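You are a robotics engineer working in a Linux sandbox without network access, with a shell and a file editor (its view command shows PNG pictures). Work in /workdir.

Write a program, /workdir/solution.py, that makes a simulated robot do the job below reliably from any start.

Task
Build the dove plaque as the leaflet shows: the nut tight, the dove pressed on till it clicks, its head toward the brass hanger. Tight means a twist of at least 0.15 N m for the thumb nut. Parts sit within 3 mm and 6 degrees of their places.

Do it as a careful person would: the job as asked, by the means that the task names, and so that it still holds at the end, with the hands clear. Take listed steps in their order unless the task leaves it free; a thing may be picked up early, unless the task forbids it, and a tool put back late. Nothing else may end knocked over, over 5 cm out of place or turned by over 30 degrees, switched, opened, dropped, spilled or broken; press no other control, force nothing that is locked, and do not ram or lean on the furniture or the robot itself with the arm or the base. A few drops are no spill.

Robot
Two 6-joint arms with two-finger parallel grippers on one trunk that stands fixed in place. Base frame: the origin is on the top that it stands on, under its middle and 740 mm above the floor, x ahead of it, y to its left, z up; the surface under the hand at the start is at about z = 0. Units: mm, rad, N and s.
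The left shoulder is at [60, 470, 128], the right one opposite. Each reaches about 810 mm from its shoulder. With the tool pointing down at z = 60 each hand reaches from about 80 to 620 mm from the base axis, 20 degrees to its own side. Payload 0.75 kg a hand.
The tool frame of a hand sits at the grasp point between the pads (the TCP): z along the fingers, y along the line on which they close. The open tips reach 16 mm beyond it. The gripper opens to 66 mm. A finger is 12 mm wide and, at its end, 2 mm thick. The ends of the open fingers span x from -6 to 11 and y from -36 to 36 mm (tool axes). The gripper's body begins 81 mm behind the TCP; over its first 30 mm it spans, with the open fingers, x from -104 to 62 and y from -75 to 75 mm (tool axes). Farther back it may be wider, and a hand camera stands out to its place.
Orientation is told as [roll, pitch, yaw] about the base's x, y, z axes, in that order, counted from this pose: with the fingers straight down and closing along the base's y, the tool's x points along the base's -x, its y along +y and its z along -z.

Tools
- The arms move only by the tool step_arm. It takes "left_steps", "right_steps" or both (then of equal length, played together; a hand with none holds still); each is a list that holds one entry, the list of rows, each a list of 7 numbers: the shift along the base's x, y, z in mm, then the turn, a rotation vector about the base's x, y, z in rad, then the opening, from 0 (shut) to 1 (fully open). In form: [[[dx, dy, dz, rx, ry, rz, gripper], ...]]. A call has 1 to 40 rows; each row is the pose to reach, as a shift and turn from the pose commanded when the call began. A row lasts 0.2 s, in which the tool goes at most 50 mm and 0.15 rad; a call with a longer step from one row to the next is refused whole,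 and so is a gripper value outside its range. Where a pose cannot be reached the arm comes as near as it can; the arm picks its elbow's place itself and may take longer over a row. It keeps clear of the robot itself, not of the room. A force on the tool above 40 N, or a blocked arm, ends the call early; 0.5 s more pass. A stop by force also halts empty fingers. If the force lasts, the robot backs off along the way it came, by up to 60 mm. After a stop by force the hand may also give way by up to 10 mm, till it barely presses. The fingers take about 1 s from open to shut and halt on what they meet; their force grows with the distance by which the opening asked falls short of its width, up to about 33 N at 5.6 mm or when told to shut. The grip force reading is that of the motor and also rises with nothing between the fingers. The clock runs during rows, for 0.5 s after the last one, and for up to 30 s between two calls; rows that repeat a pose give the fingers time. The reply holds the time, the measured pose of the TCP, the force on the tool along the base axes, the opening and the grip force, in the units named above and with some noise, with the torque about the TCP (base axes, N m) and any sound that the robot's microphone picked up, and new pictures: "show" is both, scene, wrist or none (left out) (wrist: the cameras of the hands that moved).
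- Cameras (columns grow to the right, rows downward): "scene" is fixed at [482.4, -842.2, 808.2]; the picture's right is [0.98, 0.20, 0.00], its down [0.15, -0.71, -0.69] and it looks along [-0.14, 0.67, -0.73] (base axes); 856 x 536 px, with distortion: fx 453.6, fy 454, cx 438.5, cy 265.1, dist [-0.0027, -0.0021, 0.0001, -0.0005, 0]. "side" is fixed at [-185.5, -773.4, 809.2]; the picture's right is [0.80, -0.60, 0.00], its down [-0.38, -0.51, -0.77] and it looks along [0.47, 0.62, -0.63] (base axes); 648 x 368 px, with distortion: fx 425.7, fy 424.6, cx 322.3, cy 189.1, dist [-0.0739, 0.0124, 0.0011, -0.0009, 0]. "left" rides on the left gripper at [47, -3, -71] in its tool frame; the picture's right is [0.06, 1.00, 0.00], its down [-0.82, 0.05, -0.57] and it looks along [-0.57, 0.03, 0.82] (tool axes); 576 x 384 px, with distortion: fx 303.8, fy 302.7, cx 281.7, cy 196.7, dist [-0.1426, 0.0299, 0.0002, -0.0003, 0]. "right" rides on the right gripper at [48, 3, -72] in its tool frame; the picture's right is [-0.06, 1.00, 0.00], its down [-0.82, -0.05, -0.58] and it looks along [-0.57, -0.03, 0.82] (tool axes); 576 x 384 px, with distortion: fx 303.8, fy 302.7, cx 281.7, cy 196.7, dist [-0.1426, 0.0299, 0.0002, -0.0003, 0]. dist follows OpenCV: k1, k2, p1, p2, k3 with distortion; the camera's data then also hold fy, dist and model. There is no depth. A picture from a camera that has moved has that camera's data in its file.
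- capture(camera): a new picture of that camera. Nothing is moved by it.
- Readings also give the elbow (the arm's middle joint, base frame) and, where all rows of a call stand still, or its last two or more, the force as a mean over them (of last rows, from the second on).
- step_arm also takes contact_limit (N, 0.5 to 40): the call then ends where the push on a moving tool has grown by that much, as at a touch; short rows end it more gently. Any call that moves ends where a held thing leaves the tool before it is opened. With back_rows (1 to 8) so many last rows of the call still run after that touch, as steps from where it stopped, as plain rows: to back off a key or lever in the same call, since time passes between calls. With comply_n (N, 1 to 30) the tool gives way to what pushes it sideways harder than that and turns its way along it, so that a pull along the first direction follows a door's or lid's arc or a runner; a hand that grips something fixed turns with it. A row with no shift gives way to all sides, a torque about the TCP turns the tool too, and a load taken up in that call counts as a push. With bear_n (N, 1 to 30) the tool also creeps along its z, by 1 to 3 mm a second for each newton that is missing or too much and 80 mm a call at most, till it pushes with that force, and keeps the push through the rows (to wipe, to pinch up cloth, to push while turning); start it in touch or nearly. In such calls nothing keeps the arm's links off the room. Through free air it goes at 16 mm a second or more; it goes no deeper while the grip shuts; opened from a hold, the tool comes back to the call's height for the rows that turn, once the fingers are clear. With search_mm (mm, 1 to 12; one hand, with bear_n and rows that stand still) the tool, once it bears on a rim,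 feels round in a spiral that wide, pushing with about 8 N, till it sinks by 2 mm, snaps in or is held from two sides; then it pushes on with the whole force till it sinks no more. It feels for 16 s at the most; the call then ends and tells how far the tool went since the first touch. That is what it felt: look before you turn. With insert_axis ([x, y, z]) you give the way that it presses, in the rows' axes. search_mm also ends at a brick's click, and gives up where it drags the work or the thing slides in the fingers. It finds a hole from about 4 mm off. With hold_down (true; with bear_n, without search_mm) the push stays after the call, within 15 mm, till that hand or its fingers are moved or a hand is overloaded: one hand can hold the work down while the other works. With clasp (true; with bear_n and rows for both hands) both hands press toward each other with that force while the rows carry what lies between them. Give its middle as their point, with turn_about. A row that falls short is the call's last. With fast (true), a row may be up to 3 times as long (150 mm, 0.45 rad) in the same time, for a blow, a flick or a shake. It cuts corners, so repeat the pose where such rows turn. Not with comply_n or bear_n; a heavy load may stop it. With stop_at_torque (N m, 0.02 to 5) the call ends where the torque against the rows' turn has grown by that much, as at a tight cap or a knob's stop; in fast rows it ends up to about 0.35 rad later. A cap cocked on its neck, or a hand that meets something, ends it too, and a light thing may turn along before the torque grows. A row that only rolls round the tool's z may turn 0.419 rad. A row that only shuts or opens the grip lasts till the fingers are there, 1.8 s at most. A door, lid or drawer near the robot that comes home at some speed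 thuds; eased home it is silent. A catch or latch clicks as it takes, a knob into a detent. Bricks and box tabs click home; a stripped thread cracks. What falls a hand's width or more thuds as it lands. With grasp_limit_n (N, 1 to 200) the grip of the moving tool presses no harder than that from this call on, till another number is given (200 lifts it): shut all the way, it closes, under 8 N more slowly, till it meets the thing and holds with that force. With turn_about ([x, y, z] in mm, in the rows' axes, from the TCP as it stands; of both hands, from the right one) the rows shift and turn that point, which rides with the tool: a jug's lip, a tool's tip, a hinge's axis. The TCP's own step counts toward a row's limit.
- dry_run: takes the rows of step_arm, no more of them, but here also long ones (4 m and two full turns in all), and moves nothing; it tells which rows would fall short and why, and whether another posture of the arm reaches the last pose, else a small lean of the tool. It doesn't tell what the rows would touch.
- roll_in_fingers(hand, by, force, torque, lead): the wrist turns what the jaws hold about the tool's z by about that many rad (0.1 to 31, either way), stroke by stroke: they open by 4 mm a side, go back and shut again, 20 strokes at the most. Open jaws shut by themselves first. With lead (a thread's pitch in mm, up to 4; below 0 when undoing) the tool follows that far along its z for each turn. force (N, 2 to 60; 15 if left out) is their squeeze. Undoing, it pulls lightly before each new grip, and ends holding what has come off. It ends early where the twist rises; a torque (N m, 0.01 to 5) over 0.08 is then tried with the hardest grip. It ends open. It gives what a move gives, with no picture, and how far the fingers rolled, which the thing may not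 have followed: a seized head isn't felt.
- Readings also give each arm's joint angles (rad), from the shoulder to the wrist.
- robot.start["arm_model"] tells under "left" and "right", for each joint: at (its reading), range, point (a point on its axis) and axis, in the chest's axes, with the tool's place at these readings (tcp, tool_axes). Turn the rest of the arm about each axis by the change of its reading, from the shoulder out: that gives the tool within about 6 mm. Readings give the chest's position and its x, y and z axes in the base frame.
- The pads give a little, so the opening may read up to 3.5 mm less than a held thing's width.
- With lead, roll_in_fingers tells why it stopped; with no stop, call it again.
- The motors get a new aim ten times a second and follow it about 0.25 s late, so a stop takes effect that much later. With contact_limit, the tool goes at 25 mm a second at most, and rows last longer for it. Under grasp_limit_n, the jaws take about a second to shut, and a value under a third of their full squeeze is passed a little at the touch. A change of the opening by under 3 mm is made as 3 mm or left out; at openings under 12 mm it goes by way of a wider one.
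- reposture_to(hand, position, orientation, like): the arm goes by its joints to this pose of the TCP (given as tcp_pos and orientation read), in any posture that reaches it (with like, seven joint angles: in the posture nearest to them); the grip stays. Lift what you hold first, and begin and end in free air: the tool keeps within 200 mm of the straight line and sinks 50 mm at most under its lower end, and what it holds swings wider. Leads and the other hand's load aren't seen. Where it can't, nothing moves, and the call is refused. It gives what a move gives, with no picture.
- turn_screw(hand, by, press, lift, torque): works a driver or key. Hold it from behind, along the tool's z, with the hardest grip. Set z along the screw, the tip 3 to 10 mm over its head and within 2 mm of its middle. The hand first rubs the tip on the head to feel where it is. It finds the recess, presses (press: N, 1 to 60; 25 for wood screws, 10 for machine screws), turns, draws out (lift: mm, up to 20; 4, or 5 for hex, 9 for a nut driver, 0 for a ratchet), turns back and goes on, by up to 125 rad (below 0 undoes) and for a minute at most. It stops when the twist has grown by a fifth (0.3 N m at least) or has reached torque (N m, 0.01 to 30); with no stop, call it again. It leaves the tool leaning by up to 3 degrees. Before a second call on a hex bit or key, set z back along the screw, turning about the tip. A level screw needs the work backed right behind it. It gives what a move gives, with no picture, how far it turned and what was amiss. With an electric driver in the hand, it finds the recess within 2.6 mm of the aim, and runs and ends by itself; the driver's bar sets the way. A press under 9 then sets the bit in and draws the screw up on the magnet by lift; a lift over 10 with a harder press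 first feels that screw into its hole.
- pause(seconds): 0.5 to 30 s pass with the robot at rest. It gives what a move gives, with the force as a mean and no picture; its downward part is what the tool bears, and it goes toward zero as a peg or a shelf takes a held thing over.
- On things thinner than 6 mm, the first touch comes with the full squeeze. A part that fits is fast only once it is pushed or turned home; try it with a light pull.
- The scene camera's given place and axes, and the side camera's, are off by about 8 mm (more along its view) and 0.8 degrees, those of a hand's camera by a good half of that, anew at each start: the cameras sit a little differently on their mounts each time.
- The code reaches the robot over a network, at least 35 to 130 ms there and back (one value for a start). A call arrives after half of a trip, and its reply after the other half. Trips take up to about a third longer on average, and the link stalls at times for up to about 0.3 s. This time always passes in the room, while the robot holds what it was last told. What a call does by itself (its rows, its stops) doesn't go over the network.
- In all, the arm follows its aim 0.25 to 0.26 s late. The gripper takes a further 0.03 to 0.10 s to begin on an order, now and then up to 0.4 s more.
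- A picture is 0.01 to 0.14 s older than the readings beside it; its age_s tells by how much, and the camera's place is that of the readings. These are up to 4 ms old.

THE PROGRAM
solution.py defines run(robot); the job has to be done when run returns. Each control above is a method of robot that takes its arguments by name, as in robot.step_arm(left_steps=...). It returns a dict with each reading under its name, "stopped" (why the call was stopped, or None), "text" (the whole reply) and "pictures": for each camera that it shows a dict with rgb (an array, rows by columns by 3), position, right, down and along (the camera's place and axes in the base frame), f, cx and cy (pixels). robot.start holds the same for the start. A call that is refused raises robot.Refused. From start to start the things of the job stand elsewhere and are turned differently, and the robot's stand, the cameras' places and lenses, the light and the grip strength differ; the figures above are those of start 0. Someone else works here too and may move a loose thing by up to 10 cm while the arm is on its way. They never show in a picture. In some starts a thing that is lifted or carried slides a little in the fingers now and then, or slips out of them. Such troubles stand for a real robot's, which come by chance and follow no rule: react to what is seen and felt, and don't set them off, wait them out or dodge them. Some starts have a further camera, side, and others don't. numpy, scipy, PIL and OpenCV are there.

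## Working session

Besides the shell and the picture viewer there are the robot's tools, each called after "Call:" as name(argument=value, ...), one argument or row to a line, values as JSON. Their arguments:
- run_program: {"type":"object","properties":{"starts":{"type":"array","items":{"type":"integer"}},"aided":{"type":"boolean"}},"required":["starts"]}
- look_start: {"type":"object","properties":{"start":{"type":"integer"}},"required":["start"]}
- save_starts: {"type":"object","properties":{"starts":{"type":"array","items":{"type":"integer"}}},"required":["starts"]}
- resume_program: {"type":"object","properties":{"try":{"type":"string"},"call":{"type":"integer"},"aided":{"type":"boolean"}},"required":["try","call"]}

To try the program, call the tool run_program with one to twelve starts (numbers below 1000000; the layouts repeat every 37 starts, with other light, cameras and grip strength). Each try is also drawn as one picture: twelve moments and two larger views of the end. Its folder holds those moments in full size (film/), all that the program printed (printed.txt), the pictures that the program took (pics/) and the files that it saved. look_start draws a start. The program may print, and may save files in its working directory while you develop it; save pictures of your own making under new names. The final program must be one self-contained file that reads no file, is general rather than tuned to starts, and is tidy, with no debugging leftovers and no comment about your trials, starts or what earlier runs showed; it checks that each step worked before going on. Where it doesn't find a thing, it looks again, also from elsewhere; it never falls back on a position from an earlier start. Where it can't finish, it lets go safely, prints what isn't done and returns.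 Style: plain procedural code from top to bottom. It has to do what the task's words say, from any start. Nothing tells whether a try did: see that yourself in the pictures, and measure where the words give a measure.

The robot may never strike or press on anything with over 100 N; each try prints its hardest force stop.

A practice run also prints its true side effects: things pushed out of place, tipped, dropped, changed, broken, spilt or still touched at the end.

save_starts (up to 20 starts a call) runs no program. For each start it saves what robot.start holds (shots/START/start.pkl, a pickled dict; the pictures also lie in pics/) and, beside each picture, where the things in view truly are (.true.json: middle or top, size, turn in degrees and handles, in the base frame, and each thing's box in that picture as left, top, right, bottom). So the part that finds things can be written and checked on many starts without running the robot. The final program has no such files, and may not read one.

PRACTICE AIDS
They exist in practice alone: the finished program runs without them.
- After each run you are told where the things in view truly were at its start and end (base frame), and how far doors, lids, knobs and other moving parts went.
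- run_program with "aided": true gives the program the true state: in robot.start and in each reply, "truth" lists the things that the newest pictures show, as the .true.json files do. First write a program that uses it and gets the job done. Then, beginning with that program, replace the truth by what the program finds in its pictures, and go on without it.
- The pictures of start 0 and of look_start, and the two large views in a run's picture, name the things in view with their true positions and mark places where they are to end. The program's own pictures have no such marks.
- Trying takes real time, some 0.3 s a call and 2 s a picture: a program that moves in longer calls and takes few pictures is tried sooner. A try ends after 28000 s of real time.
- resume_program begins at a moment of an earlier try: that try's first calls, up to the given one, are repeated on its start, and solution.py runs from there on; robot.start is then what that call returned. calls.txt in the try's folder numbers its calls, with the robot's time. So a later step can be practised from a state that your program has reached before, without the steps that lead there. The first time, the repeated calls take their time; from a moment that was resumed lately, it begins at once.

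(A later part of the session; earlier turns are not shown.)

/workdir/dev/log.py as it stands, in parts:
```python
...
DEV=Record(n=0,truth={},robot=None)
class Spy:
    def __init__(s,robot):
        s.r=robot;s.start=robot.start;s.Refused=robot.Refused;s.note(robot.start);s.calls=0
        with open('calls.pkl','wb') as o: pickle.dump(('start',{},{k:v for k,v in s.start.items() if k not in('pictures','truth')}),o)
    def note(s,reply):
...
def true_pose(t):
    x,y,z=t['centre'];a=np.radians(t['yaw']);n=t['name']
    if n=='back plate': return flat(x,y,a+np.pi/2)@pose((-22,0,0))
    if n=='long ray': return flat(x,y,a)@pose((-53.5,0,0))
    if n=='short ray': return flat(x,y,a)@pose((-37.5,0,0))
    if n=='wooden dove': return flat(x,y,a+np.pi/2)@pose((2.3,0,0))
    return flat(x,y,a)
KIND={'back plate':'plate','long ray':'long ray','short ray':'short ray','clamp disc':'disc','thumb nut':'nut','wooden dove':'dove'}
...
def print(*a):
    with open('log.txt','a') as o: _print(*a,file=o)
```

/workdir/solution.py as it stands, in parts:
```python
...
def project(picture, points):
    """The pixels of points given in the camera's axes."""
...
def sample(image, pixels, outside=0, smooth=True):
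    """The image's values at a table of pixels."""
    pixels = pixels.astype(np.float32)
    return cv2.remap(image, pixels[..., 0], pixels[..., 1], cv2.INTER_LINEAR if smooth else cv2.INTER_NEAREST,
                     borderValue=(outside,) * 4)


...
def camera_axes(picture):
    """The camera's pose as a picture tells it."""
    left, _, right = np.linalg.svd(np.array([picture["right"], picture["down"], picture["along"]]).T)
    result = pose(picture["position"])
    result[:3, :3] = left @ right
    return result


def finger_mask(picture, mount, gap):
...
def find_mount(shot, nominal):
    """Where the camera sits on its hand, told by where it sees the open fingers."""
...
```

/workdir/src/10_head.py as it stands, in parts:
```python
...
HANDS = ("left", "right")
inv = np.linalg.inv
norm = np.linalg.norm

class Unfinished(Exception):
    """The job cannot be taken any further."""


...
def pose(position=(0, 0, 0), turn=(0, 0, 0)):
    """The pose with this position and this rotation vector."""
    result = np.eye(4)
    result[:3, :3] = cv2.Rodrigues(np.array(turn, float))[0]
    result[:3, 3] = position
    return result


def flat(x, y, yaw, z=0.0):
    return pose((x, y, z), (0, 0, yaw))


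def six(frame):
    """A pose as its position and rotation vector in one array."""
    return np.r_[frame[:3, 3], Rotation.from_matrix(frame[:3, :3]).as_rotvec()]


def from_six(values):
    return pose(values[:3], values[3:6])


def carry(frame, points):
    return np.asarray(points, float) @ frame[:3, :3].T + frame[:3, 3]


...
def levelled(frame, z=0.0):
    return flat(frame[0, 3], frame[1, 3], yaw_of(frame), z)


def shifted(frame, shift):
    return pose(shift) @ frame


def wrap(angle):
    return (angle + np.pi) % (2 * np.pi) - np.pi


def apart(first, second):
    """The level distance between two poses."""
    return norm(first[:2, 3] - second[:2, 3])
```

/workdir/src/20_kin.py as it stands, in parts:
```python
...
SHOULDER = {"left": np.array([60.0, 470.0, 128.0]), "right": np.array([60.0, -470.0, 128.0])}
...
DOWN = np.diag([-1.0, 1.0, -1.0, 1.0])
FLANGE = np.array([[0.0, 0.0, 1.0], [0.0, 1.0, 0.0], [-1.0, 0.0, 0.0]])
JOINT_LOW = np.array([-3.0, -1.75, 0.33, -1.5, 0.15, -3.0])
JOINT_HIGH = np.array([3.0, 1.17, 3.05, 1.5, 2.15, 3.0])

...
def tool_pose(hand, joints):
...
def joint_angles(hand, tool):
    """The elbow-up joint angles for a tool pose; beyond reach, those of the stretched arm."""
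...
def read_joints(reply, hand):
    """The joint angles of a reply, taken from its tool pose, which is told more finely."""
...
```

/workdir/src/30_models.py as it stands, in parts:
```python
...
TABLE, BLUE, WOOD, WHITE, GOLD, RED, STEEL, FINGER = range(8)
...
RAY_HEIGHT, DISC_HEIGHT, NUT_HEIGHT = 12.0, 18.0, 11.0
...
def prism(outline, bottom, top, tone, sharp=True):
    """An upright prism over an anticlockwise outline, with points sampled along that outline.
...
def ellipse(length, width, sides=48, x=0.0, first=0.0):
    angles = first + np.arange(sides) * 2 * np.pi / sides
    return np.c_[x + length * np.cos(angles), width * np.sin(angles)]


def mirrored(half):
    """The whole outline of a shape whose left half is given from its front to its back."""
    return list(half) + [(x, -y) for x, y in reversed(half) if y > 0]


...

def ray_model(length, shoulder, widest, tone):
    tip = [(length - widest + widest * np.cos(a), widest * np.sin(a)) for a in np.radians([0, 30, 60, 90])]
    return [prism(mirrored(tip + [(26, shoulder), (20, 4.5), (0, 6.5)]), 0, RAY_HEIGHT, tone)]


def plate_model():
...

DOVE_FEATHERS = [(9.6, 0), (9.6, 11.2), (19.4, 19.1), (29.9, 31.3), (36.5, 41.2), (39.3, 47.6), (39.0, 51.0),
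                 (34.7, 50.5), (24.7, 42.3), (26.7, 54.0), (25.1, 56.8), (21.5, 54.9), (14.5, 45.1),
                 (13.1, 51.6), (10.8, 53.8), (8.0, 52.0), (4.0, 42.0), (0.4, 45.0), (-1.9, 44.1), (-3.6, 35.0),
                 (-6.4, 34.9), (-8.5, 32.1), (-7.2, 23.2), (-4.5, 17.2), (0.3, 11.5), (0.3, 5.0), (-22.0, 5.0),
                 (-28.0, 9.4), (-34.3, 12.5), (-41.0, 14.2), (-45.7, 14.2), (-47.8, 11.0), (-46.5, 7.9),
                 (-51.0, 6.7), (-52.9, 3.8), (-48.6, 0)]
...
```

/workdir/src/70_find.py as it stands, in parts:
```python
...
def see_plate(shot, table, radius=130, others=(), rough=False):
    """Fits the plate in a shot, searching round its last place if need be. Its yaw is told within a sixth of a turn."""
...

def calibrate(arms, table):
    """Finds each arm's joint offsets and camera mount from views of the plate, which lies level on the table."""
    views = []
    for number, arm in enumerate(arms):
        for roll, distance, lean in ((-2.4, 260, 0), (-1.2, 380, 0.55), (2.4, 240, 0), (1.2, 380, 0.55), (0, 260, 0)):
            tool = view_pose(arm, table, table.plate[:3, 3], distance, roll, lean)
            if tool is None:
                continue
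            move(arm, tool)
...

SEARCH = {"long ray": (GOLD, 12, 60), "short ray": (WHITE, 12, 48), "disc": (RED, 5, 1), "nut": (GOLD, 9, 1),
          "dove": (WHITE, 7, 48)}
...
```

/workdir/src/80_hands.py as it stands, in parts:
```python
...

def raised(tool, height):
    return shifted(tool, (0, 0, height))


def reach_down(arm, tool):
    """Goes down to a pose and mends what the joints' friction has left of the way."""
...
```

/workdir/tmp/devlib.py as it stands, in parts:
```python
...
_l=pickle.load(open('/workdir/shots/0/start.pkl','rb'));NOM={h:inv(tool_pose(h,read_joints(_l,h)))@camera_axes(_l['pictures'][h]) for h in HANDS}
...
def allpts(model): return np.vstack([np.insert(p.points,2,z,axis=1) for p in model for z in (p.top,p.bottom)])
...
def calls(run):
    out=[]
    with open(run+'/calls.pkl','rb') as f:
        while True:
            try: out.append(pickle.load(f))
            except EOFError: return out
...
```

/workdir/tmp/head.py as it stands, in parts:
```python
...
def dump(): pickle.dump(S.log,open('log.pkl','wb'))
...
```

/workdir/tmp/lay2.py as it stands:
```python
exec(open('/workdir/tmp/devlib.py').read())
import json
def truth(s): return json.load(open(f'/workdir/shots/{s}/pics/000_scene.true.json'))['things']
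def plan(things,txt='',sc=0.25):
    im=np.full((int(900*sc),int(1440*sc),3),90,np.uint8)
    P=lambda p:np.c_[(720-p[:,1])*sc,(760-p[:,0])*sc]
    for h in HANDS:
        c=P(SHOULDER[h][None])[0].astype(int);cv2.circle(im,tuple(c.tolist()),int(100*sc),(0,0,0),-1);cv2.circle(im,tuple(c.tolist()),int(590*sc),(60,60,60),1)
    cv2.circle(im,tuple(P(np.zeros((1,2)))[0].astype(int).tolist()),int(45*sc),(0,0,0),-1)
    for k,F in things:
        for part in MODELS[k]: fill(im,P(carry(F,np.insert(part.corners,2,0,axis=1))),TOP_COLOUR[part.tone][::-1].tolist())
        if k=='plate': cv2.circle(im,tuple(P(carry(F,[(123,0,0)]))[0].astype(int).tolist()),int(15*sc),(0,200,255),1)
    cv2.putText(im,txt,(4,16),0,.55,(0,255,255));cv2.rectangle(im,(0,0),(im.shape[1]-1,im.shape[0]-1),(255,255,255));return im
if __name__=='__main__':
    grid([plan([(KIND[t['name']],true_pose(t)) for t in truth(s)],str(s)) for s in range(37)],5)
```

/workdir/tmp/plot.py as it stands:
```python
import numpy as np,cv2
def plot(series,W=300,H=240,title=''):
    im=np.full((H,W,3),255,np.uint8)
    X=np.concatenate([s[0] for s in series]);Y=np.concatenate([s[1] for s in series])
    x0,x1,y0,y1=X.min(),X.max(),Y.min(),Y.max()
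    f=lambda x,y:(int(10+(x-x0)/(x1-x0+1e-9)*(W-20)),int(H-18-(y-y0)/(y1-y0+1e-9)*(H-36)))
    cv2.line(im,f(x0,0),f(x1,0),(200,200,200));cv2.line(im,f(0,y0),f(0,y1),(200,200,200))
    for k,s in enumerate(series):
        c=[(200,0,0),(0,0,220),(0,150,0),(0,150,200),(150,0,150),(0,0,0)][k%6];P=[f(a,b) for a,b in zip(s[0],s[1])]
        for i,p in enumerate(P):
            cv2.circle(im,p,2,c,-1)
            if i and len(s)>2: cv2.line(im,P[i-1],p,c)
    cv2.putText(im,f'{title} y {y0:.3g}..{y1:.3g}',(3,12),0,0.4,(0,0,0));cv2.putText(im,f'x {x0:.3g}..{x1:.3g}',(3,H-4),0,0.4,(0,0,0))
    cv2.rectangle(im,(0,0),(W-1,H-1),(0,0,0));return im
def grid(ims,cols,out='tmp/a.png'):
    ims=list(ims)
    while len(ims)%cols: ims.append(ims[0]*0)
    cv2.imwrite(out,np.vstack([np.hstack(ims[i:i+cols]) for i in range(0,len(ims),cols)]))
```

View /workdir/tmp/a.png

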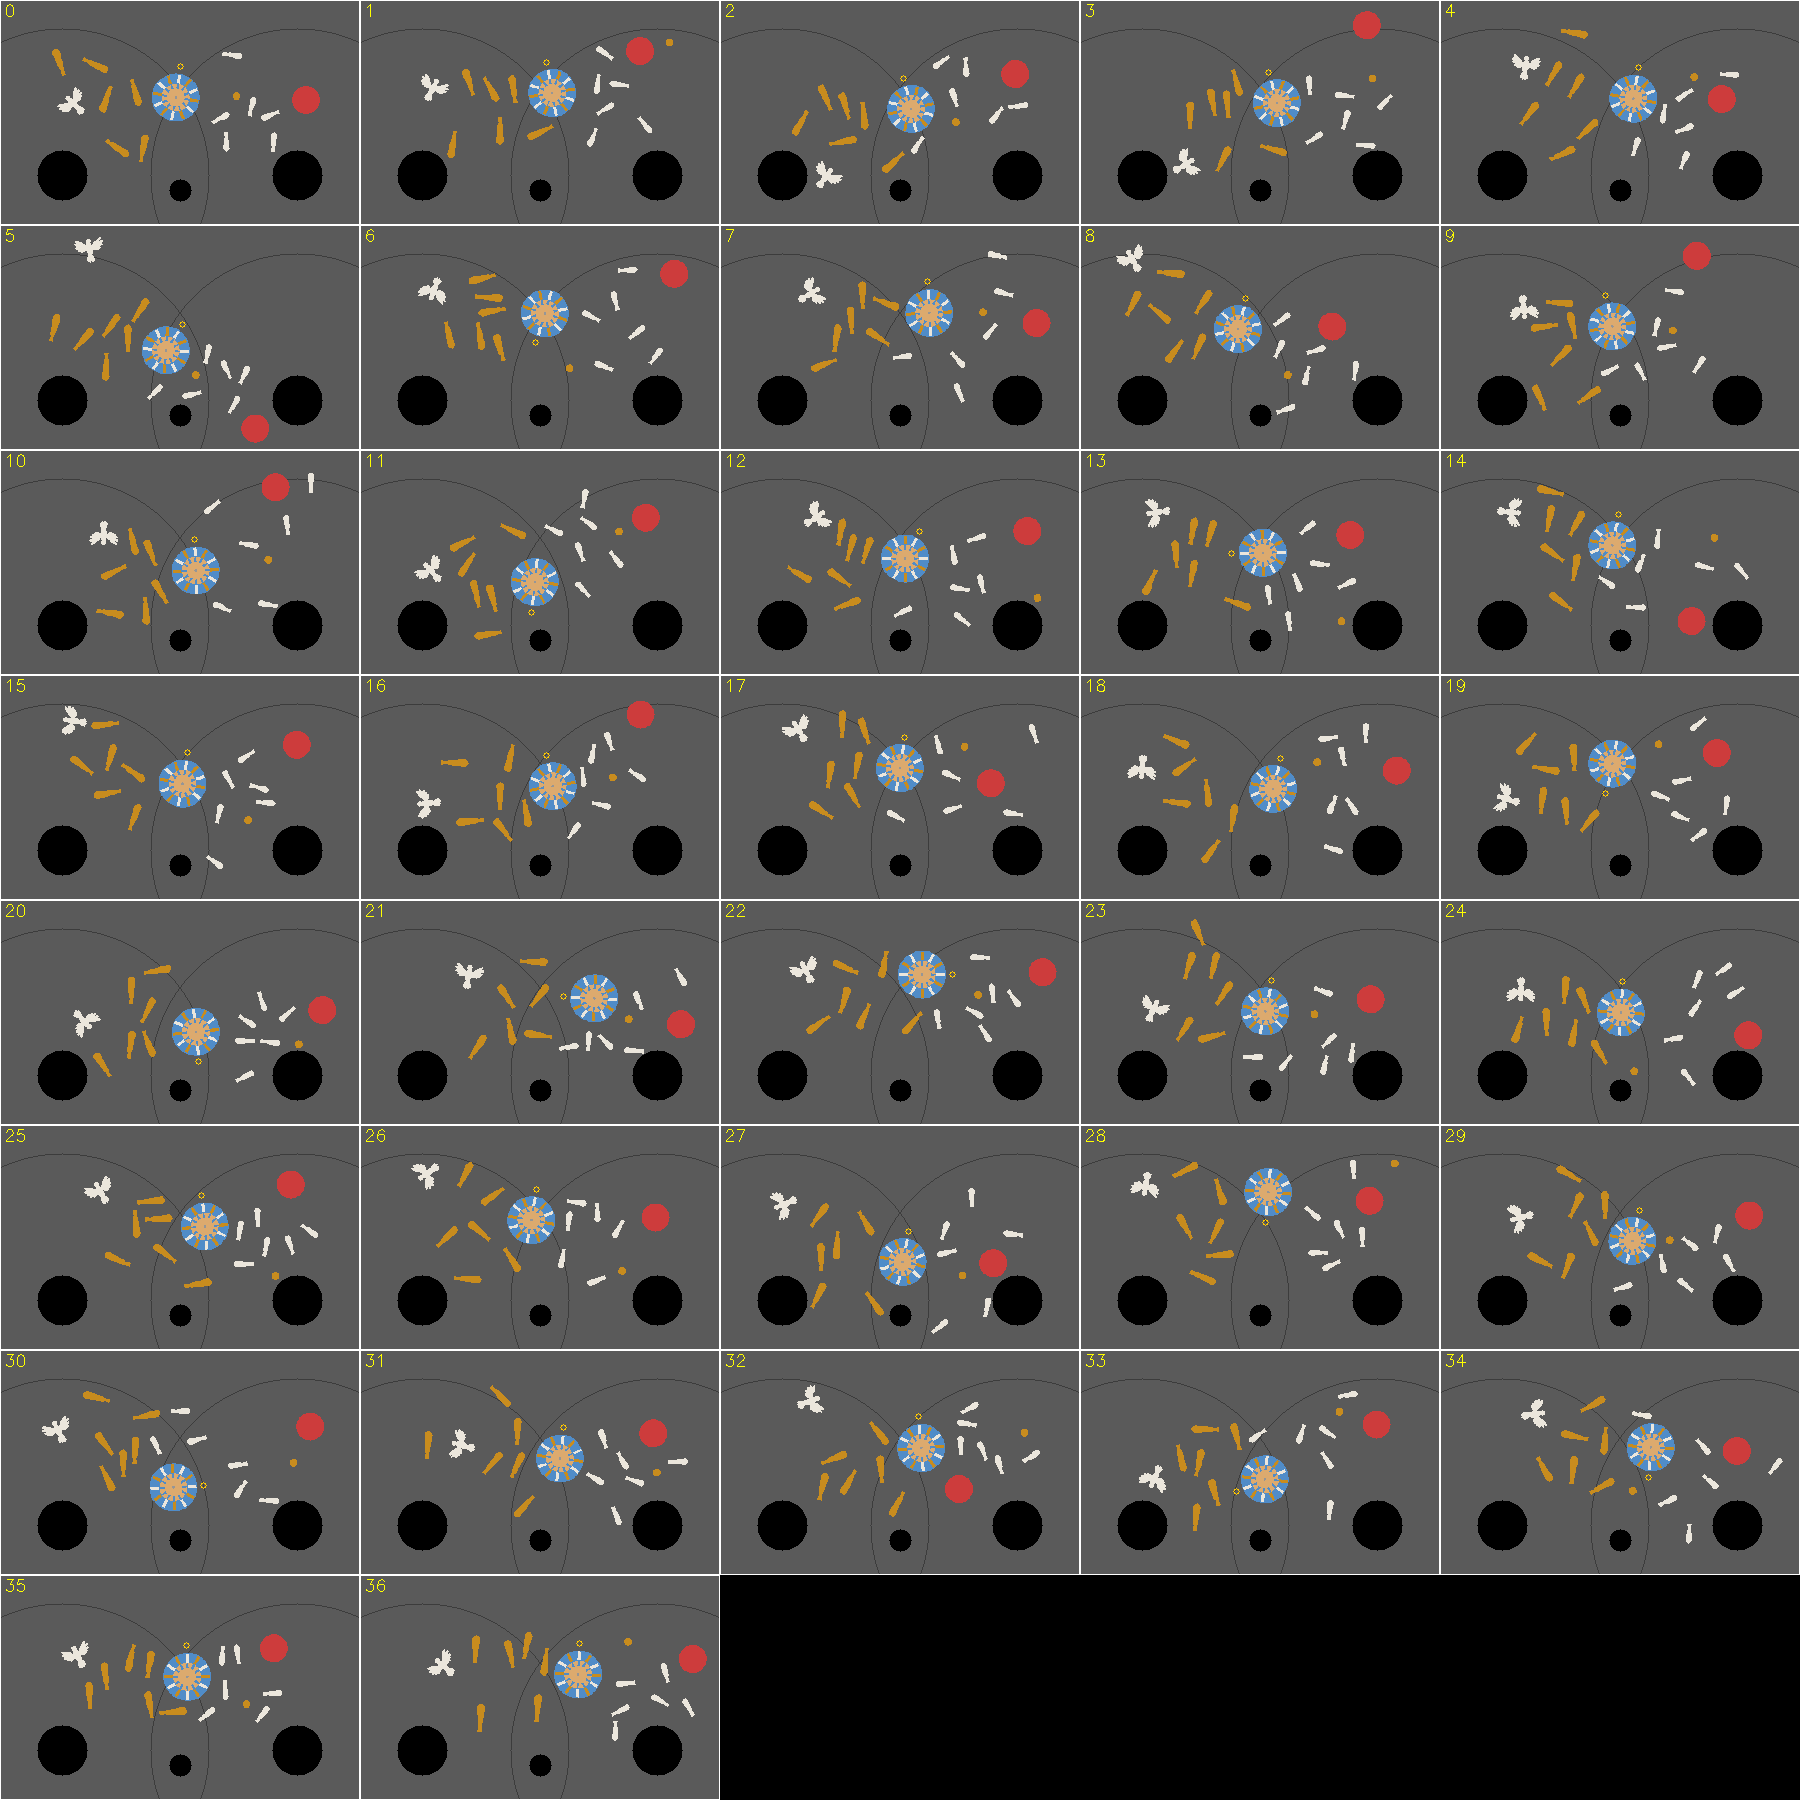

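```bash
cd /workdir && cat dev/exp6.py | head -30; python3 - <<'E'
exec(open('/workdir/tmp/devlib.py').read())
C=calls('runs/013_start27')
seen=set()
for n,kw,r in C:
    if n=='dry_run':
        k=r['text'][:40]
        if k not in seen and len(seen)<4: seen.add(k);print(list(r.keys()),r['text'][:600])
print(_l['arm_model']['left']['range'])
for n,kw,r in calls('runs/011_start27'):
    if r.get('stopped'): print(r['text'])
print(calls('runs/011_start27')[5][2])
E
```

```text
def run(robot):
    robot=Spy(robot)
    arms=[new_arm(robot,h) for h in HANDS]
    things=[Record(kind=KIND[t['name']],frame=true_pose(t)) for t in DEV.truth]
    table=Record(plate=things[0].frame,loose=things[1:],fitted=[])
    for arm in arms: park(arm,table)
    for arm,s in zip(arms,(1,-1)):
        a=heading(arm,table.plate[:3,3])
        for r,z,lean,roll in ((150,150,.5,0),(200,120,.3,.1),(250,200,.5,-.5),(260,110,.1,0),(300,280,.3,.6),(330,100,0,0),(400,110,0,.5),(460,130,0,1.5),(450,150,0,2.8),(560,150,0,2.),(585,130,0,.7),(560,150,0,-1.5),(450,150,0,-2.8),(400,200,.5,-1.5),(330,150,.7,0)):
            DEV.tag='plate';T=pose(SHOULDER[arm.hand]*(1,1,0),(0,0,a))@pose((r,0,z),(0,-lean,0))@DOWN@flat(0,0,roll)
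            move(arm,T);look(arm)
        park(arm,table)
        for t in things[1:]:
            c=carry(t.frame,(37*('ray' in t.kind),0,0));r=norm(c[:2]-SHOULDER[arm.hand][:2])
            if c[1]*s<150 or c[0]>450 or norm(c[:2])<250: continue
            for z,roll in ((100,0),(90,1.3)):
                DEV.tag=t.kind;move(arm,pose(SHOULDER[arm.hand]*(1,1,0),(0,0,heading(arm,c)))@pose((max(r,200),0,z+60*(r<170)))@DOWN@flat(0,0,roll+1.2*(r<170)));look(arm)
        park(arm,table)
    arm=arms[1]
    for name,T in [(f'base r{r} roll{roll} lean{lean}',pose(SHOULDER['right']*(1,1,0),(0,0,.5))@pose((r,0,20),(0,lean,0))@DOWN@flat(0,0,roll)) for r in (120,150,180,210) for roll in (0,1.5,2.9) for lean in (0,.3,.6)]+[(f'pole x{x} yaw{yaw}',flat(x,0,yaw,30)@DOWN) for x in (60,100,130,160) for yaw in (0,1.57,3.0)]:
        base=tool_pose('right',arm.joints+arm.lead);row=[*(T[:3,3]-base[:3,3]).tolist(),*six(T@inv(base))[3:].tolist(),.6]
        try: print(name,joint_angles('right',T),robot.dry_run(right_steps=[[row]])['text'][:300])
        except Exception as e: print(name,e)
['stopped', 'text', 'right hand would fall short'] right hand would fall short: row 1 (row 1: the arm would meet the robot's body; short by 28.0 mm and 0.07 rad; no clear posture reaches the last pose from here; it does with the tool turned by [-0.506, 0.14, 0.0] rad about the base axes)
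['stopped', 'text', 'every row is in reach'] every row is in reach
[[-3.05433, 3.05433], [-1.81514, 1.22173], [0.0, 0.0], [0.03491, 3.10669], [-3.05433, 3.05433], [-1.8326, 2.19911], [-3.05433, 3.05433]]
clock: 263.6
left_tcp_pos: [288.2, 473.8, 196.7]
left_orientation: [0.054, 0.057, -0.04]
left_contact_force: [-1.2, 0.0, -0.8]
left_moment: [0.06, 0.09, 0.03]
left_finger_gap: 26.0
left_gripper_force: 0.1
left_joint angles: [0.031, -0.389, 0.0, 2.068, -0.054, 1.522, -0.007]
left_elbow: [0.8, 471.9, 428.0]
right_tcp_pos: [36.7, -40.2, 96.9]
right_orientation: [-0.108, 0.084, -0.016]
right_contact_force: [3.7, 2.8, 7.3]
right_moment: [0.3, 0.55, 0.5]
right_finger_gap: 15.2
right_gripper_force: 33.1
right_joint angles: [1.585, 0.375, 0.0, 1.503, 0.089, 1.37, 1.573]
right_elbow: [58.1, -305.0, 385.0]
right joints allow a turn about the tool's z of: [0.0, -0.524]
chest position: [-0.0, -0.1, 128.0]
chest axes: [[1.0, 0.0, 0.0], [0.0, 1.0, 0.0], [0.0, 0.0, 1.0]]
stops so far: 1, the hardest at 54 N
stopped in row 3 (right hand): the force on the tool passed its limit at 54 N (the readings are from after the stop) (hand on the robot's body); the commanded pose is now the measured one
{'stopped': None, 'text': "clock: 12.0\nleft_tcp_pos: [122.9, 144.4, 246.8]\nleft_orientation: [-0.525, -0.162, 0.005]\nleft_contact_force: [2.3, -9.6, 5.5]\nleft_moment: [0.34, 0.15, 0.08]\nleft_finger_gap: 66.0\nleft_gripper_force: 0.1\nleft_joint angles: [1.419, -0.433, 0.0, 2.03, -0.075, 1.002, 1.401]\nleft_elbow: [49.0, 541.0, 425.0]\nright_tcp_pos: [289.5, -471.5, 194.4]\nright_orientation: [0.018, 0.007, 0.001]\nright_contact_force: [11.0, 0.9, 5.5]\nright_moment: [-0.06, 0.39, -0.01]\nright_finger_gap: 66.0\nright_gripper_force: 0.0\nright_joint angles: [-0.023, -0.419, 0.0, 2.096, 0.017, 1.471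, -0.028]\nright_elbow: [-7.0, -468.0, 426.1]\nleft joints allow a turn about the tool's z of: [4.363, -1.571]\nchest position: [-0.0, -0.1, 128.0]\nchest axes: [[1.0, 0.0, 0.0], [0.0, 1.0, 0.0], [0.0, 0.0, 1.0]]", 'clock': 12.0, 'left_tcp_pos': [122.9, 144.4, 246.8], 'left_orientation': [-0.525, -0.162, 0.005], 'left_contact_force': [2.3, -9.6, 5.5], 'left_moment': [0.34, 0.15, 0.08], 'left_finger_gap': 66.0, 'left_gripper_force': 0.1, 'left_joint angles': [1.419, -0.433, 0.0, 2.03, -0.075, 1.002, 1.401], 'left_elbow': [49.0, 541.0, 425.0], 'right_tcp_pos': [289.5, -471.5, 194.4], 'right_orientation': [0.018, 0.007, 0.001], 'right_contact_force': [11.0, 0.9, 5.5], 'right_moment': [-0.06, 0.39, -0.01], 'right_finger_gap': 66.0, 'right_gripper_force': 0.0, 'right_joint angles': [-0.023, -0.419, 0.0, 2.096, 0.017, 1.471, -0.028], 'right_elbow': [-7.0, -468.0, 426.1], "left joints allow a turn about the tool's z of": [4.363, -1.571], 'chest position': [-0.0, -0.1, 128.0], 'chest axes': [[1.0, 0.0, 0.0], [0.0, 1.0, 0.0], [0.0, 0.0, 1.0]]}
```

```bash
cd /workdir && mkdir -p old && cp src/* old/ && python3 - <<'E'
import re
s=open('src/30_models.py').read()
s=s.replace('''def ray_model(length, shoulder, widest, tone):
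    tip = [(length - widest + widest * np.cos(a), widest * np.sin(a)) for a in np.radians([0, 30, 60, 90])]
    return [prism(mirrored(tip + [(26, shoulder), (20, 4.5), (0, 6.5)]), 0, RAY_HEIGHT, tone)]
''','''def ray_model(length, widest, dovetail, tone):
    tip = [(widest[0] + (length - widest[0]) * np.cos(a), widest[1] * np.sin(a)) for a in np.radians([0, 30, 60, 90])]
    return [prism(mirrored(tip + dovetail), 0, RAY_HEIGHT, tone)]
''')
i=s.index('DOVE_FEATHERS =')
s=s[:i]+'''DOVE_FEATHERS = [(9.6, 0), (9.5, 11.3), (19.3, 19.5), (29.3, 31.6), (35.6, 41.7), (38.4, 48.6), (38.0, 52.0),
                 (34.4, 51.7), (25.1, 44.4), (26.1, 54.3), (24.6, 57.3), (21.3, 56.0), (14.2, 46.1),
                 (12.7, 52.2), (10.6, 54.5), (7.6, 52.6), (4.0, 43.2), (0.5, 46.3), (-2.5, 44.2), (-3.7, 35.8),
                 (-6.5, 35.7), (-8.2, 32.3), (-6.6, 24.1), (-3.6, 18.0), (1.3, 12.1), (0.3, 5.0), (-21.4, 5.8),
                 (-27.0, 10.0), (-34.1, 13.2), (-40.4, 14.7), (-45.6, 14.5), (-47.5, 11.5), (-45.6, 8.4),
                 (-51.0, 7.0), (-52.8, 3.8), (-48.4, 0)]

MODELS = {
    "plate": plate_model(),
    "long ray": ray_model(106.4, (91.6, 13.1), [(25.7, 7.15), (19.55, 4.1), (0, 6.05)], GOLD),
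    "short ray": ray_model(75.2, (64.0, 10.4), [(25.9, 6.9), (19.9, 4.35), (0, 6.35)], WHITE),
    "disc": [prism(ellipse(54.5, 54.5, 64), 0, 4, RED), prism(ellipse(19.2, 19.2, 36), 4, DISC_HEIGHT, RED)],
    "nut": [prism(ellipse(13.8, 13.8, 24), 0, NUT_HEIGHT, GOLD)],
    "dove": [prism(mirrored(DOVE_FEATHERS), 0, 5.6, WHITE),
             prism(ellipse(8.5, 8.5, 16, x=31), 6, 14, WHITE, sharp=False),
             prism(ellipse(27, 11.3, 24), 0, 17, WHITE, sharp=False)],
}

# The room that a thing takes on the table: circles along its x, each as (x, radius).
FOOTPRINTS = {
    "plate": [(0, 95)],
    "plaque": [(0, 143)],
    "long ray": [(6, 7), (20, 7), (34, 8), (49, 10), (64, 11), (79, 13), (93, 14)],
    "short ray": [(6, 7), (20, 7), (34, 8), (49, 9), (64, 11)],
    "disc": [(0, 55)],
    "nut": [(0, 14)],
    "dove": [(2, 61)],
}


'''
open('src/30_models.py','w').write(s)
s=open('src/10_head.py').read()
s=s.replace('''class Unfinished(Exception):
    """The job cannot be taken any further."""
''','''class Mishap(Exception):
    """A step has not worked and is to be tried again."""


class Unfinished(Exception):
    """The job cannot be taken any further."""
''')
s=s.replace('''def wrap(angle):''','''def raised(frame, height):
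    return shifted(frame, (0, 0, height))


def wrap(angle):''')
open('src/10_head.py','w').write(s)
s=open('src/20_kin.py').read()
s=s.replace("JOINT_LOW = np.array([-3.0, -1.75, 0.33, -1.5, 0.15, -3.0])","JOINT_LOW = np.array([-3.0, -1.75, 0.45, -1.5, 0.15, -3.02])").replace("JOINT_HIGH = np.array([3.0, 1.17, 3.05, 1.5, 2.15, 3.0])","JOINT_HIGH = np.array([3.0, 1.17, 3.05, 1.5, 2.16, 3.02])")
open('src/20_kin.py','w').write(s)
E
cat > src/50_arms.py <<'E'
# ---------------------------------------------------------------- moving the arms
# A joint trails its command, by its load and by its friction. An arm's record keeps how far
# each command leads at present (lead) and which way each joint went last (ways).

def true_tool(arm, joints):
    """Where the tool truly is at these readings."""
    return arm.stand @ tool_pose(arm.hand, joints + arm.errors)


def aim(arm, tool):
    """The readings at which the tool truly has this pose."""
    return wrap(joint_angles(arm.hand, inv(arm.stand) @ tool) - arm.errors)


def reach_of(arm, frame):
    return norm(frame[:2, 3] - SHOULDER[arm.hand][:2])


def trail(arm, joints, ways):
    """By how much the commands have to lead for the joints to get to these readings, going these ways."""
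    reach = reach_of(arm, tool_pose(arm.hand, joints)) / 1000
    return (np.array([0, -51 * reach, -7, 0, 0, 0]) + ways * np.array([3, 3 + 35 * reach, 5, 2, 4, 2])) / 1000


def take_readings(arm, reply):
    arm.reply = reply
    arm.joints = read_joints(reply, arm.hand)
    arm.tool = true_tool(arm, arm.joints)
    arm.gap = reply[arm.hand + "_finger_gap"]


def row_count(arm, here, there, step):
    """In how many rows the joints get from here to there if the tool goes at most that far in each."""
    tools = [tool_pose(arm.hand, joints) for joints in np.linspace(here, there, 7)]
    strides = np.array([six(inv(a) @ b) for a, b in zip(tools, tools[1:])])
    return int(6 * max(norm(strides[:, :3], axis=1).max() / step, norm(strides[:, 3:], axis=1).max() / 0.14)) + 1


def as_rows(arm, commands):
    base = tool_pose(arm.hand, arm.joints + arm.lead)
    tools = [tool_pose(arm.hand, joints) for joints in commands]
    rows = [np.r_[tool[:3, 3] - base[:3, 3], six(tool @ inv(base))[3:], arm.grip].tolist() for tool in tools]
    return {arm.hand + "_steps": [rows]}


def send(arm, commands):
    """Plays joint commands, each as one row or as few as will do."""
    path = []
    for here, there in zip([arm.joints + arm.lead] + commands, commands):
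        path += list(np.linspace(here, there, row_count(arm, here, there, 46) + 1)[1:])
    for first in range(0, len(path), 40):
        part = path[first:first + 40]
        take_readings(arm, arm.robot.step_arm(**as_rows(arm, part)))
        if arm.reply["stopped"]:
            arm.lead = np.zeros(6)
            raise Mishap(f"the {arm.hand} arm was stopped: {arm.reply['stopped']}")
        arm.lead = part[-1] - arm.joints


def move_joints(arm, stations, step=42.0):
    """Goes through a list of readings. After a long way, where the joints have got to tells their lead anew."""
    start, commands = arm.joints, []
    surplus = np.clip(arm.lead - trail(arm, start, arm.ways), -0.008, 0.008)
    for here, there in zip([start] + stations, stations):
        ways = np.where(abs(there - here) > 0.002, np.sign(there - here), arm.ways)
        leg = np.linspace(here, there, row_count(arm, here, there, step) + 1)
        for joints in leg[1:] if ways[1] == arm.ways[1] else leg:
            commands.append(joints + trail(arm, joints, ways) + surplus * np.exp(-3 * abs(joints - start).max()))
        arm.ways = ways
    send(arm, commands + commands[-1:])
    if abs(arm.joints - start).max() > 0.4:
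        usual = trail(arm, arm.joints, arm.ways)
        arm.lead = usual + np.clip(0.7 * (arm.lead - usual), -0.015, 0.015)


def move(arm, *tools, step=42.0):
    move_joints(arm, [aim(arm, tool) for tool in tools], step)


def settle(arm, joints):
    """Brings all joints but the shoulder finely to readings close by, with a dying wiggle that frees them of friction."""
    joints = np.r_[joints[0], arm.joints[1], joints[2:]]
    arm.ways = np.zeros(6)
    middle, swing = joints + trail(arm, joints, arm.ways), np.array([10, 0, -22, 10, 22, 10]) / 1000
    send(arm, [middle + swing * size for size in (-0.5, 0.9, -0.82, 0.74, -0.66, 0.58, -0.5, 0.42, -0.34, 0, 0)])


def set_grip(arm, gap):
    arm.grip = min(1.0, gap / 66)
    send(arm, [arm.joints + arm.lead])


def make_shot(arm, picture):
    """A picture from the arm's camera with all that is known about it."""
    return Record(picture=picture, rgb=picture["rgb"].astype(np.float32), hand=arm.hand, joints=arm.joints, gap=arm.gap,
                  camera=arm.tool @ arm.mount, fingers=finger_mask(picture, arm.mount, arm.gap), maps=None)


def look(arm):
    return make_shot(arm, arm.robot.capture(camera=arm.hand)["pictures"][arm.hand])


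def new_arm(robot, hand):
    picture = robot.start["pictures"][hand]
    arm = Record(robot=robot, hand=hand, errors=np.zeros(6), stand=np.eye(4), lead=np.zeros(6), ways=np.zeros(6),
                 grip=1.0, held=None, hold=None)
    take_readings(arm, robot.start)
    arm.mount = inv(tool_pose(hand, arm.joints)) @ camera_axes(picture)
    arm.mount, share = find_mount(make_shot(arm, picture), arm.mount)
    return arm


E
cat > src/60_room.py <<'E'
# ---------------------------------------------------------------- where an arm can go
# Between two places an arm rises, draws in to a ring round its own foot, where nothing tall
# stands, swings round there and reaches out again.

TRAVEL_HEIGHT = 105.0
RING = 280.0
POLE_RADIUS = 35.0
# The hand as balls in tool axes, each as (x, y, z, radius).
HAND_BALLS = np.array([(3, 0, 0, 42), (0, 0, -50, 50), (-20, 0, -96, 85), (0, 0, -160, 55), (0, 0, -200, 40)], float)


def heading(arm, place):
    """The direction from the arm's shoulder to a place."""
    way = place[:2] - SHOULDER[arm.hand][:2]
    return np.arctan2(way[1], way[0])


def polar(arm, bearing, reach, z):
    """The pose at this bearing and reach from the arm's shoulder, its x pointing outward."""
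    return flat(*SHOULDER[arm.hand][:2], bearing) @ pose((reach, 0, z))


def can_take(arm, tool):
    """Whether the joints can give the tool this pose, with hand and forearm clear of the trunk's pole."""
    joints = aim(arm, tool)
    centres = carry(tool, HAND_BALLS[:, :3])[:, :2]
    forearm = np.linspace(SHOULDER[arm.hand][:2], centres[-1], 30)
    room = min((norm(centres, axis=1) - HAND_BALLS[:, 3]).min(), norm(forearm, axis=1).min() - 35)
    return bool((joints > JOINT_LOW).all() and (joints < JOINT_HIGH).all() and room > POLE_RADIUS)


def line(arm, joints, shift):
    """The readings along a straight shift of the tool from where it is at these readings."""
    tool, count = true_tool(arm, joints), int(norm(shift) / 80) + 1
    stations = [joints + wrap(aim(arm, shifted(tool, np.multiply(shift, k / count))) - joints)
                for k in range(1, count + 1)]
    return [np.clip(station, JOINT_LOW, JOINT_HIGH) for station in stations]


def way_up(arm, joints):
    rise = TRAVEL_HEIGHT - true_tool(arm, joints)[2, 3]
    return [joints] + (line(arm, joints, (0, 0, rise)) if rise > 8 else [])


def way_in(arm, joints):
    middle = true_tool(arm, joints) @ pose((0, 0, -100))
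    return line(arm, joints, polar(arm, heading(arm, middle[:3, 3]), RING, middle[2, 3])[:3, 3] - middle[:3, 3])


def route(arm, tool):
    """The readings along a safe way to a pose."""
    up, down = way_up(arm, arm.joints), way_up(arm, aim(arm, tool))
    direct = [true_tool(arm, joints) for joints in np.linspace(up[-1], down[-1], 9)]
    if apart(direct[0], direct[-1]) > 160 or not all(can_take(arm, between) for between in direct[1:-1]):
        up, down = up + way_in(arm, up[-1]), down + way_in(arm, down[-1])
    return up[1:] + down[::-1]


def clears_itself(arm, tool):
    """Whether the robot lets the hand get to a pose close to its own body."""
    if reach_of(arm, tool) > 210 and norm(tool[:2, 3]) > 170:
        return True
    return "fall short" not in arm.robot.dry_run(**as_rows(arm, route(arm, tool)))["text"]


def park(arm):
    rest = polar(arm, 0, RING, 170) @ DOWN
    if apart(arm.tool, rest) > 30 or arm.tool[2, 3] < TRAVEL_HEIGHT:
        move_joints(arm, route(arm, rest))


def travel(arm, tool):
    """Takes the hand to a pose, after the other hand has left the middle of the table."""
    if abs(arm.other.tool[1, 3]) < 400:
        park(arm.other)
    move_joints(arm, route(arm, tool))


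def view_pose(arm, place, distance, roll, lean):
    """A tool pose from which the camera sees a place clear of the fingers, leaning outward about so much."""
    sight = np.array([-0.27, 0.0, 0.96]) * distance + arm.mount[:3, 3]
    for extra in np.arange(0, 0.95, 0.1):
        for way in np.radians([0, 45, -45, 90, -90]):
            tilt = pose(turn=(extra * np.sin(way), -lean - extra * np.cos(way), 0))
            tool = pose(place, (0, 0, heading(arm, place))) @ tilt @ DOWN @ flat(0, 0, roll) @ pose(-sight)
            if tool[2, 3] > 110 and can_take(arm, tool):
                return tool
    return None


def circles(kind, frame):
    """A footprint on the table, as rows of x, y and radius."""
    along, radii = np.array(FOOTPRINTS[kind], float).T
    return np.c_[frame[:2, 3] + np.outer(along, frame[:2, 0]), radii]


def gap_between(first, second):
    return (norm(first[:, None, :2] - second[:, :2], axis=2) - first[:, 2:] - second[:, 2]).min()


E
python3 - <<'E'
s=open('/workdir/src/70_find.py').read()
i=s.index('def calibrate');j=s.index('SEARCH = ')
s=s[:i]+'''def plate_views(arm, table):
    """Looks at the plate from many sides; gives the readings and the fit of each view."""
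    views = []
    for roll, distance, lean in ((-2.4, 260, 0), (-1.2, 380, 0.55), (0, 430, 0.55), (1.2, 380, 0.55), (2.9, 400, 1.1),
                                 (2.4, 240, 0), (0, 260, 0)):
        tool = view_pose(arm, table.plate[:3, 3], distance, roll, lean)
        if tool is not None:
            travel(arm, tool)
            shot = look(arm)
            fit = see_plate(shot, table, rough=True)
            if fit:
                table.plate = levelled(shot.camera @ fit.frame)
                views.append((arm, shot.joints, fit))
    return views


def corrected(arm, values):
    """An arm's stand, joint errors and camera mount, changed by 17 numbers."""
    stand = pose(SHOULDER[arm.hand] + values[12:15], (*values[15:17], 0)) @ pose(-SHOULDER[arm.hand])
    return stand, values[:6], arm.mount @ from_six(values[6:12])


def calibrate(arms, table):
    """Finds how each arm's readings are off from views of the plate, which lies level on the table."""
    views = [view for arm in arms for view in plate_views(arm, table)]
    slack = np.diag([0.3 ** 2] * 3 + [0.0015 ** 2] * 3)
    weights = [np.linalg.cholesky(inv(0.5 * inv(fit.information + 1e-6 * np.eye(6)) + slack)).T for _, _, fit in views]
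    own = [0.025, 0.015, 0.015, 0.04, 0.03, 0.04] + [0.8] * 3 + [0.006] * 3 + [4, 4, 3, 0.006, 0.006]
    spread = np.array(own + own + [50, 50, 0.2])

    def misses(scaled):
        values = scaled * spread
        plate = table.plate @ flat(*values[34:])
        changes = {arm.hand: corrected(arm, part) for arm, part in zip(arms, values[:34].reshape(2, 17))}
        result = [scaled]
        for (arm, joints, fit), weight in zip(views, weights):
            stand, errors, mount = changes[arm.hand]
            result.append(weight @ six(inv(stand @ tool_pose(arm.hand, joints + errors) @ mount @ fit.frame) @ plate))
        return np.concatenate(result)

    solution = least_squares(misses, np.zeros(len(spread)))
    values = solution.x * spread
    print("calibration", len(views), "cost %.1f" % solution.cost, norm(solution.fun[37:].reshape(-1, 6), axis=1), solution.x)  # DEV
    if solution.cost > 12 * len(views) or min(sum(view[0] is arm for view in views) for arm in arms) < 4:
        raise Mishap("the views of the plate do not agree")
    table.plate = table.plate @ flat(*values[34:])
    for arm, part in zip(arms, values[:34].reshape(2, 17)):
        arm.stand, arm.errors, arm.mount = corrected(arm, part)
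        take_readings(arm, arm.reply)


def survey_poses(arm, turn):
    """Poses high by the arm's own foot from which its camera overlooks its side of the table."""
    inward = -np.sign(SHOULDER[arm.hand][1])
    views = [(bearing, 330, 1.0) for bearing in (-0.05, 0.55, 1.15, 1.6)] + [(bearing, 290, 0.5) for bearing in (1.6, 0.9, 0.2)]
    return [polar(arm, inward * (bearing + turn), reach, 310) @ pose(turn=(0, -lean, 0)) @ DOWN @ flat(0, 0, 2.85)
            for bearing, reach, lean in views]


'''+s[j:]
open('/workdir/src/70_find.py','w').write(s)
s=open('/workdir/src/80_hands.py').read()
s=s.replace('''def raised(tool, height):
    return shifted(tool, (0, 0, height))


''','')
open('/workdir/src/80_hands.py','w').write(s)
E
cat > mk.sh <<'E'
#!/bin/bash
# usage: mk.sh [tail files]  -> solution.py = src/* + tails ; without tails, lines ending in '# DEV' are dropped
cd /workdir
if [ $# = 0 ]; then cat src/*.py | grep -v '# DEV$' > solution.py; else cat src/*.py "$@" > solution.py; fi
python3 -m py_compile solution.py && wc -l solution.py
E
cat > dev/exp7.py <<'E'

def run(robot):
    robot=Spy(robot)
    arms=[new_arm(robot,h) for h in HANDS];arms[0].other,arms[1].other=arms[::-1]
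    things=[Record(kind=KIND[t['name']],frame=true_pose(t)) for t in DEV.truth]
    table=Record(plate=things[0].frame,loose=things[1:],fitted=[])
    DEV.tag='survey'
    for arm in arms:
        for T in survey_poses(arm,0):
            travel(arm,T);look(arm);print('miss',arm.tool[:3,3]-T[:3,3],(arm.joints-aim(arm,T))*1000)
    DEV.tag='cal'
    for _ in range(2):
        try: calibrate(arms,table);break
        except Mishap as e: print(e)
    pickle.dump({a.hand:(a.stand,a.errors,a.mount) for a in arms},open('cal.pkl','wb'));print(six(table.plate))
E
./mk.sh dev/log.py dev/exp7.py; python3 - <<'E'
exec(open('/workdir/tmp/lay2.py').read().replace("__main__","x"))
arms=[Record(hand=h,stand=np.eye(4),errors=np.zeros(6),mount=NOM[h]) for h in HANDS]
S=[]
for a in arms:
    for T in survey_poses(a,0):
        print(can_take(a,T),aim(a,T),carry(T,(0,0,-200)),(T@a.mount)[:3,3]) if a.hand=='left' else 0
        p=_l['pictures'][a.hand];S.append((p,T@a.mount,finger_mask(p,a.mount,66).astype(np.float32)))
for s in range(37):
    for t in truth(s):
        P=carry(true_pose(t),allpts(MODELS[KIND[t['name']]])[::5])
        v=sorted([1-sample(m,project(p,carry(inv(C),P))[None],outside=1).mean() for p,C,m in S])[::-1]
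        if v[1]<.9: print(s,t['name'],t['centre'],np.round(v[:3],2))
    print(s,[sum(view_pose(a,true_pose(truth(s)[0])[:3,3],d,r,l) is not None for r,d,l in ((-2.4, 260, 0), (-1.2, 380, 0.55), (0, 430, 0.55), (1.2, 380, 0.55), (2.9, 400, 1.1),(2.4, 240, 0), (0, 260, 0))) for a in arms],end=' ')
E
```

```text
985 solution.py
True [ 0.05 -0.66  2.18  0.    0.63  2.85] [221.5  478.08 418.06] [352.76 499.72 386.59]
True [-0.55 -0.66  2.18  0.    0.63  2.85] [197.86 385.48 418.06] [318.4  329.22 386.59]
True [-1.15 -0.66  2.18  0.    0.63  2.85] [126.05 322.4  418.06] [193.78 207.91 386.59]
True [-1.6  -0.66  2.18  0.    0.63  2.85] [ 55.28 308.36 418.06] [ 66.46 175.81 386.59]
True [-1.6  -0.52  1.87  0.    1.3   2.85] [ 54.33 275.97 485.52] [ 66.43 174.67 394.53]
True [-0.9  -0.52  1.87  0.    1.3   2.85] [180.66 317.94 485.52] [255.17 248.26 394.53]
True [-0.2  -0.52  1.87  0.    1.3   2.85] [250.25 431.44 485.52] [352.13 426.14 394.53]
0 [7, 7] 1 back plate [412.0, -43.0, 31.0] [1.   0.89 0.75]
1 clamp disc [558.0, -398.0, 9.0] [1.   0.73 0.68]
1 [7, 7] 2 [7, 7] 3 [7, 7] 4 [7, 7] 5 clamp disc [-52.0, -299.0, 9.0] [1.   0.74 0.46]
5 [7, 7] 6 [7, 7] 7 back plate [432.0, -114.0, 31.0] [1.   0.73 0.73]
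7 [6, 7] 8 [7, 7] 9 [7, 7] 10 [7, 7] 11 [7, 7] 12 [7, 7] 13 [7, 7] 14 [7, 7] 15 long ray [564.0, 302.0, 6.0] [1.   0.86 0.84]
15 [7, 7] 16 [7, 7] 17 [7, 7] 18 [7, 7] 19 [7, 7] 20 [7, 7] 21 [6, 7] 22 [6, 7] 23 [7, 7] 24 [7, 7] 25 [7, 7] 26 [7, 7] 27 [7, 7] 28 [7, 7] 29 [7, 7] 30 [7, 7] 31 [7, 7] 32 [7, 7] 33 [7, 7] 34 [7, 7] 35 [7, 7] 36 [6, 7] 
```

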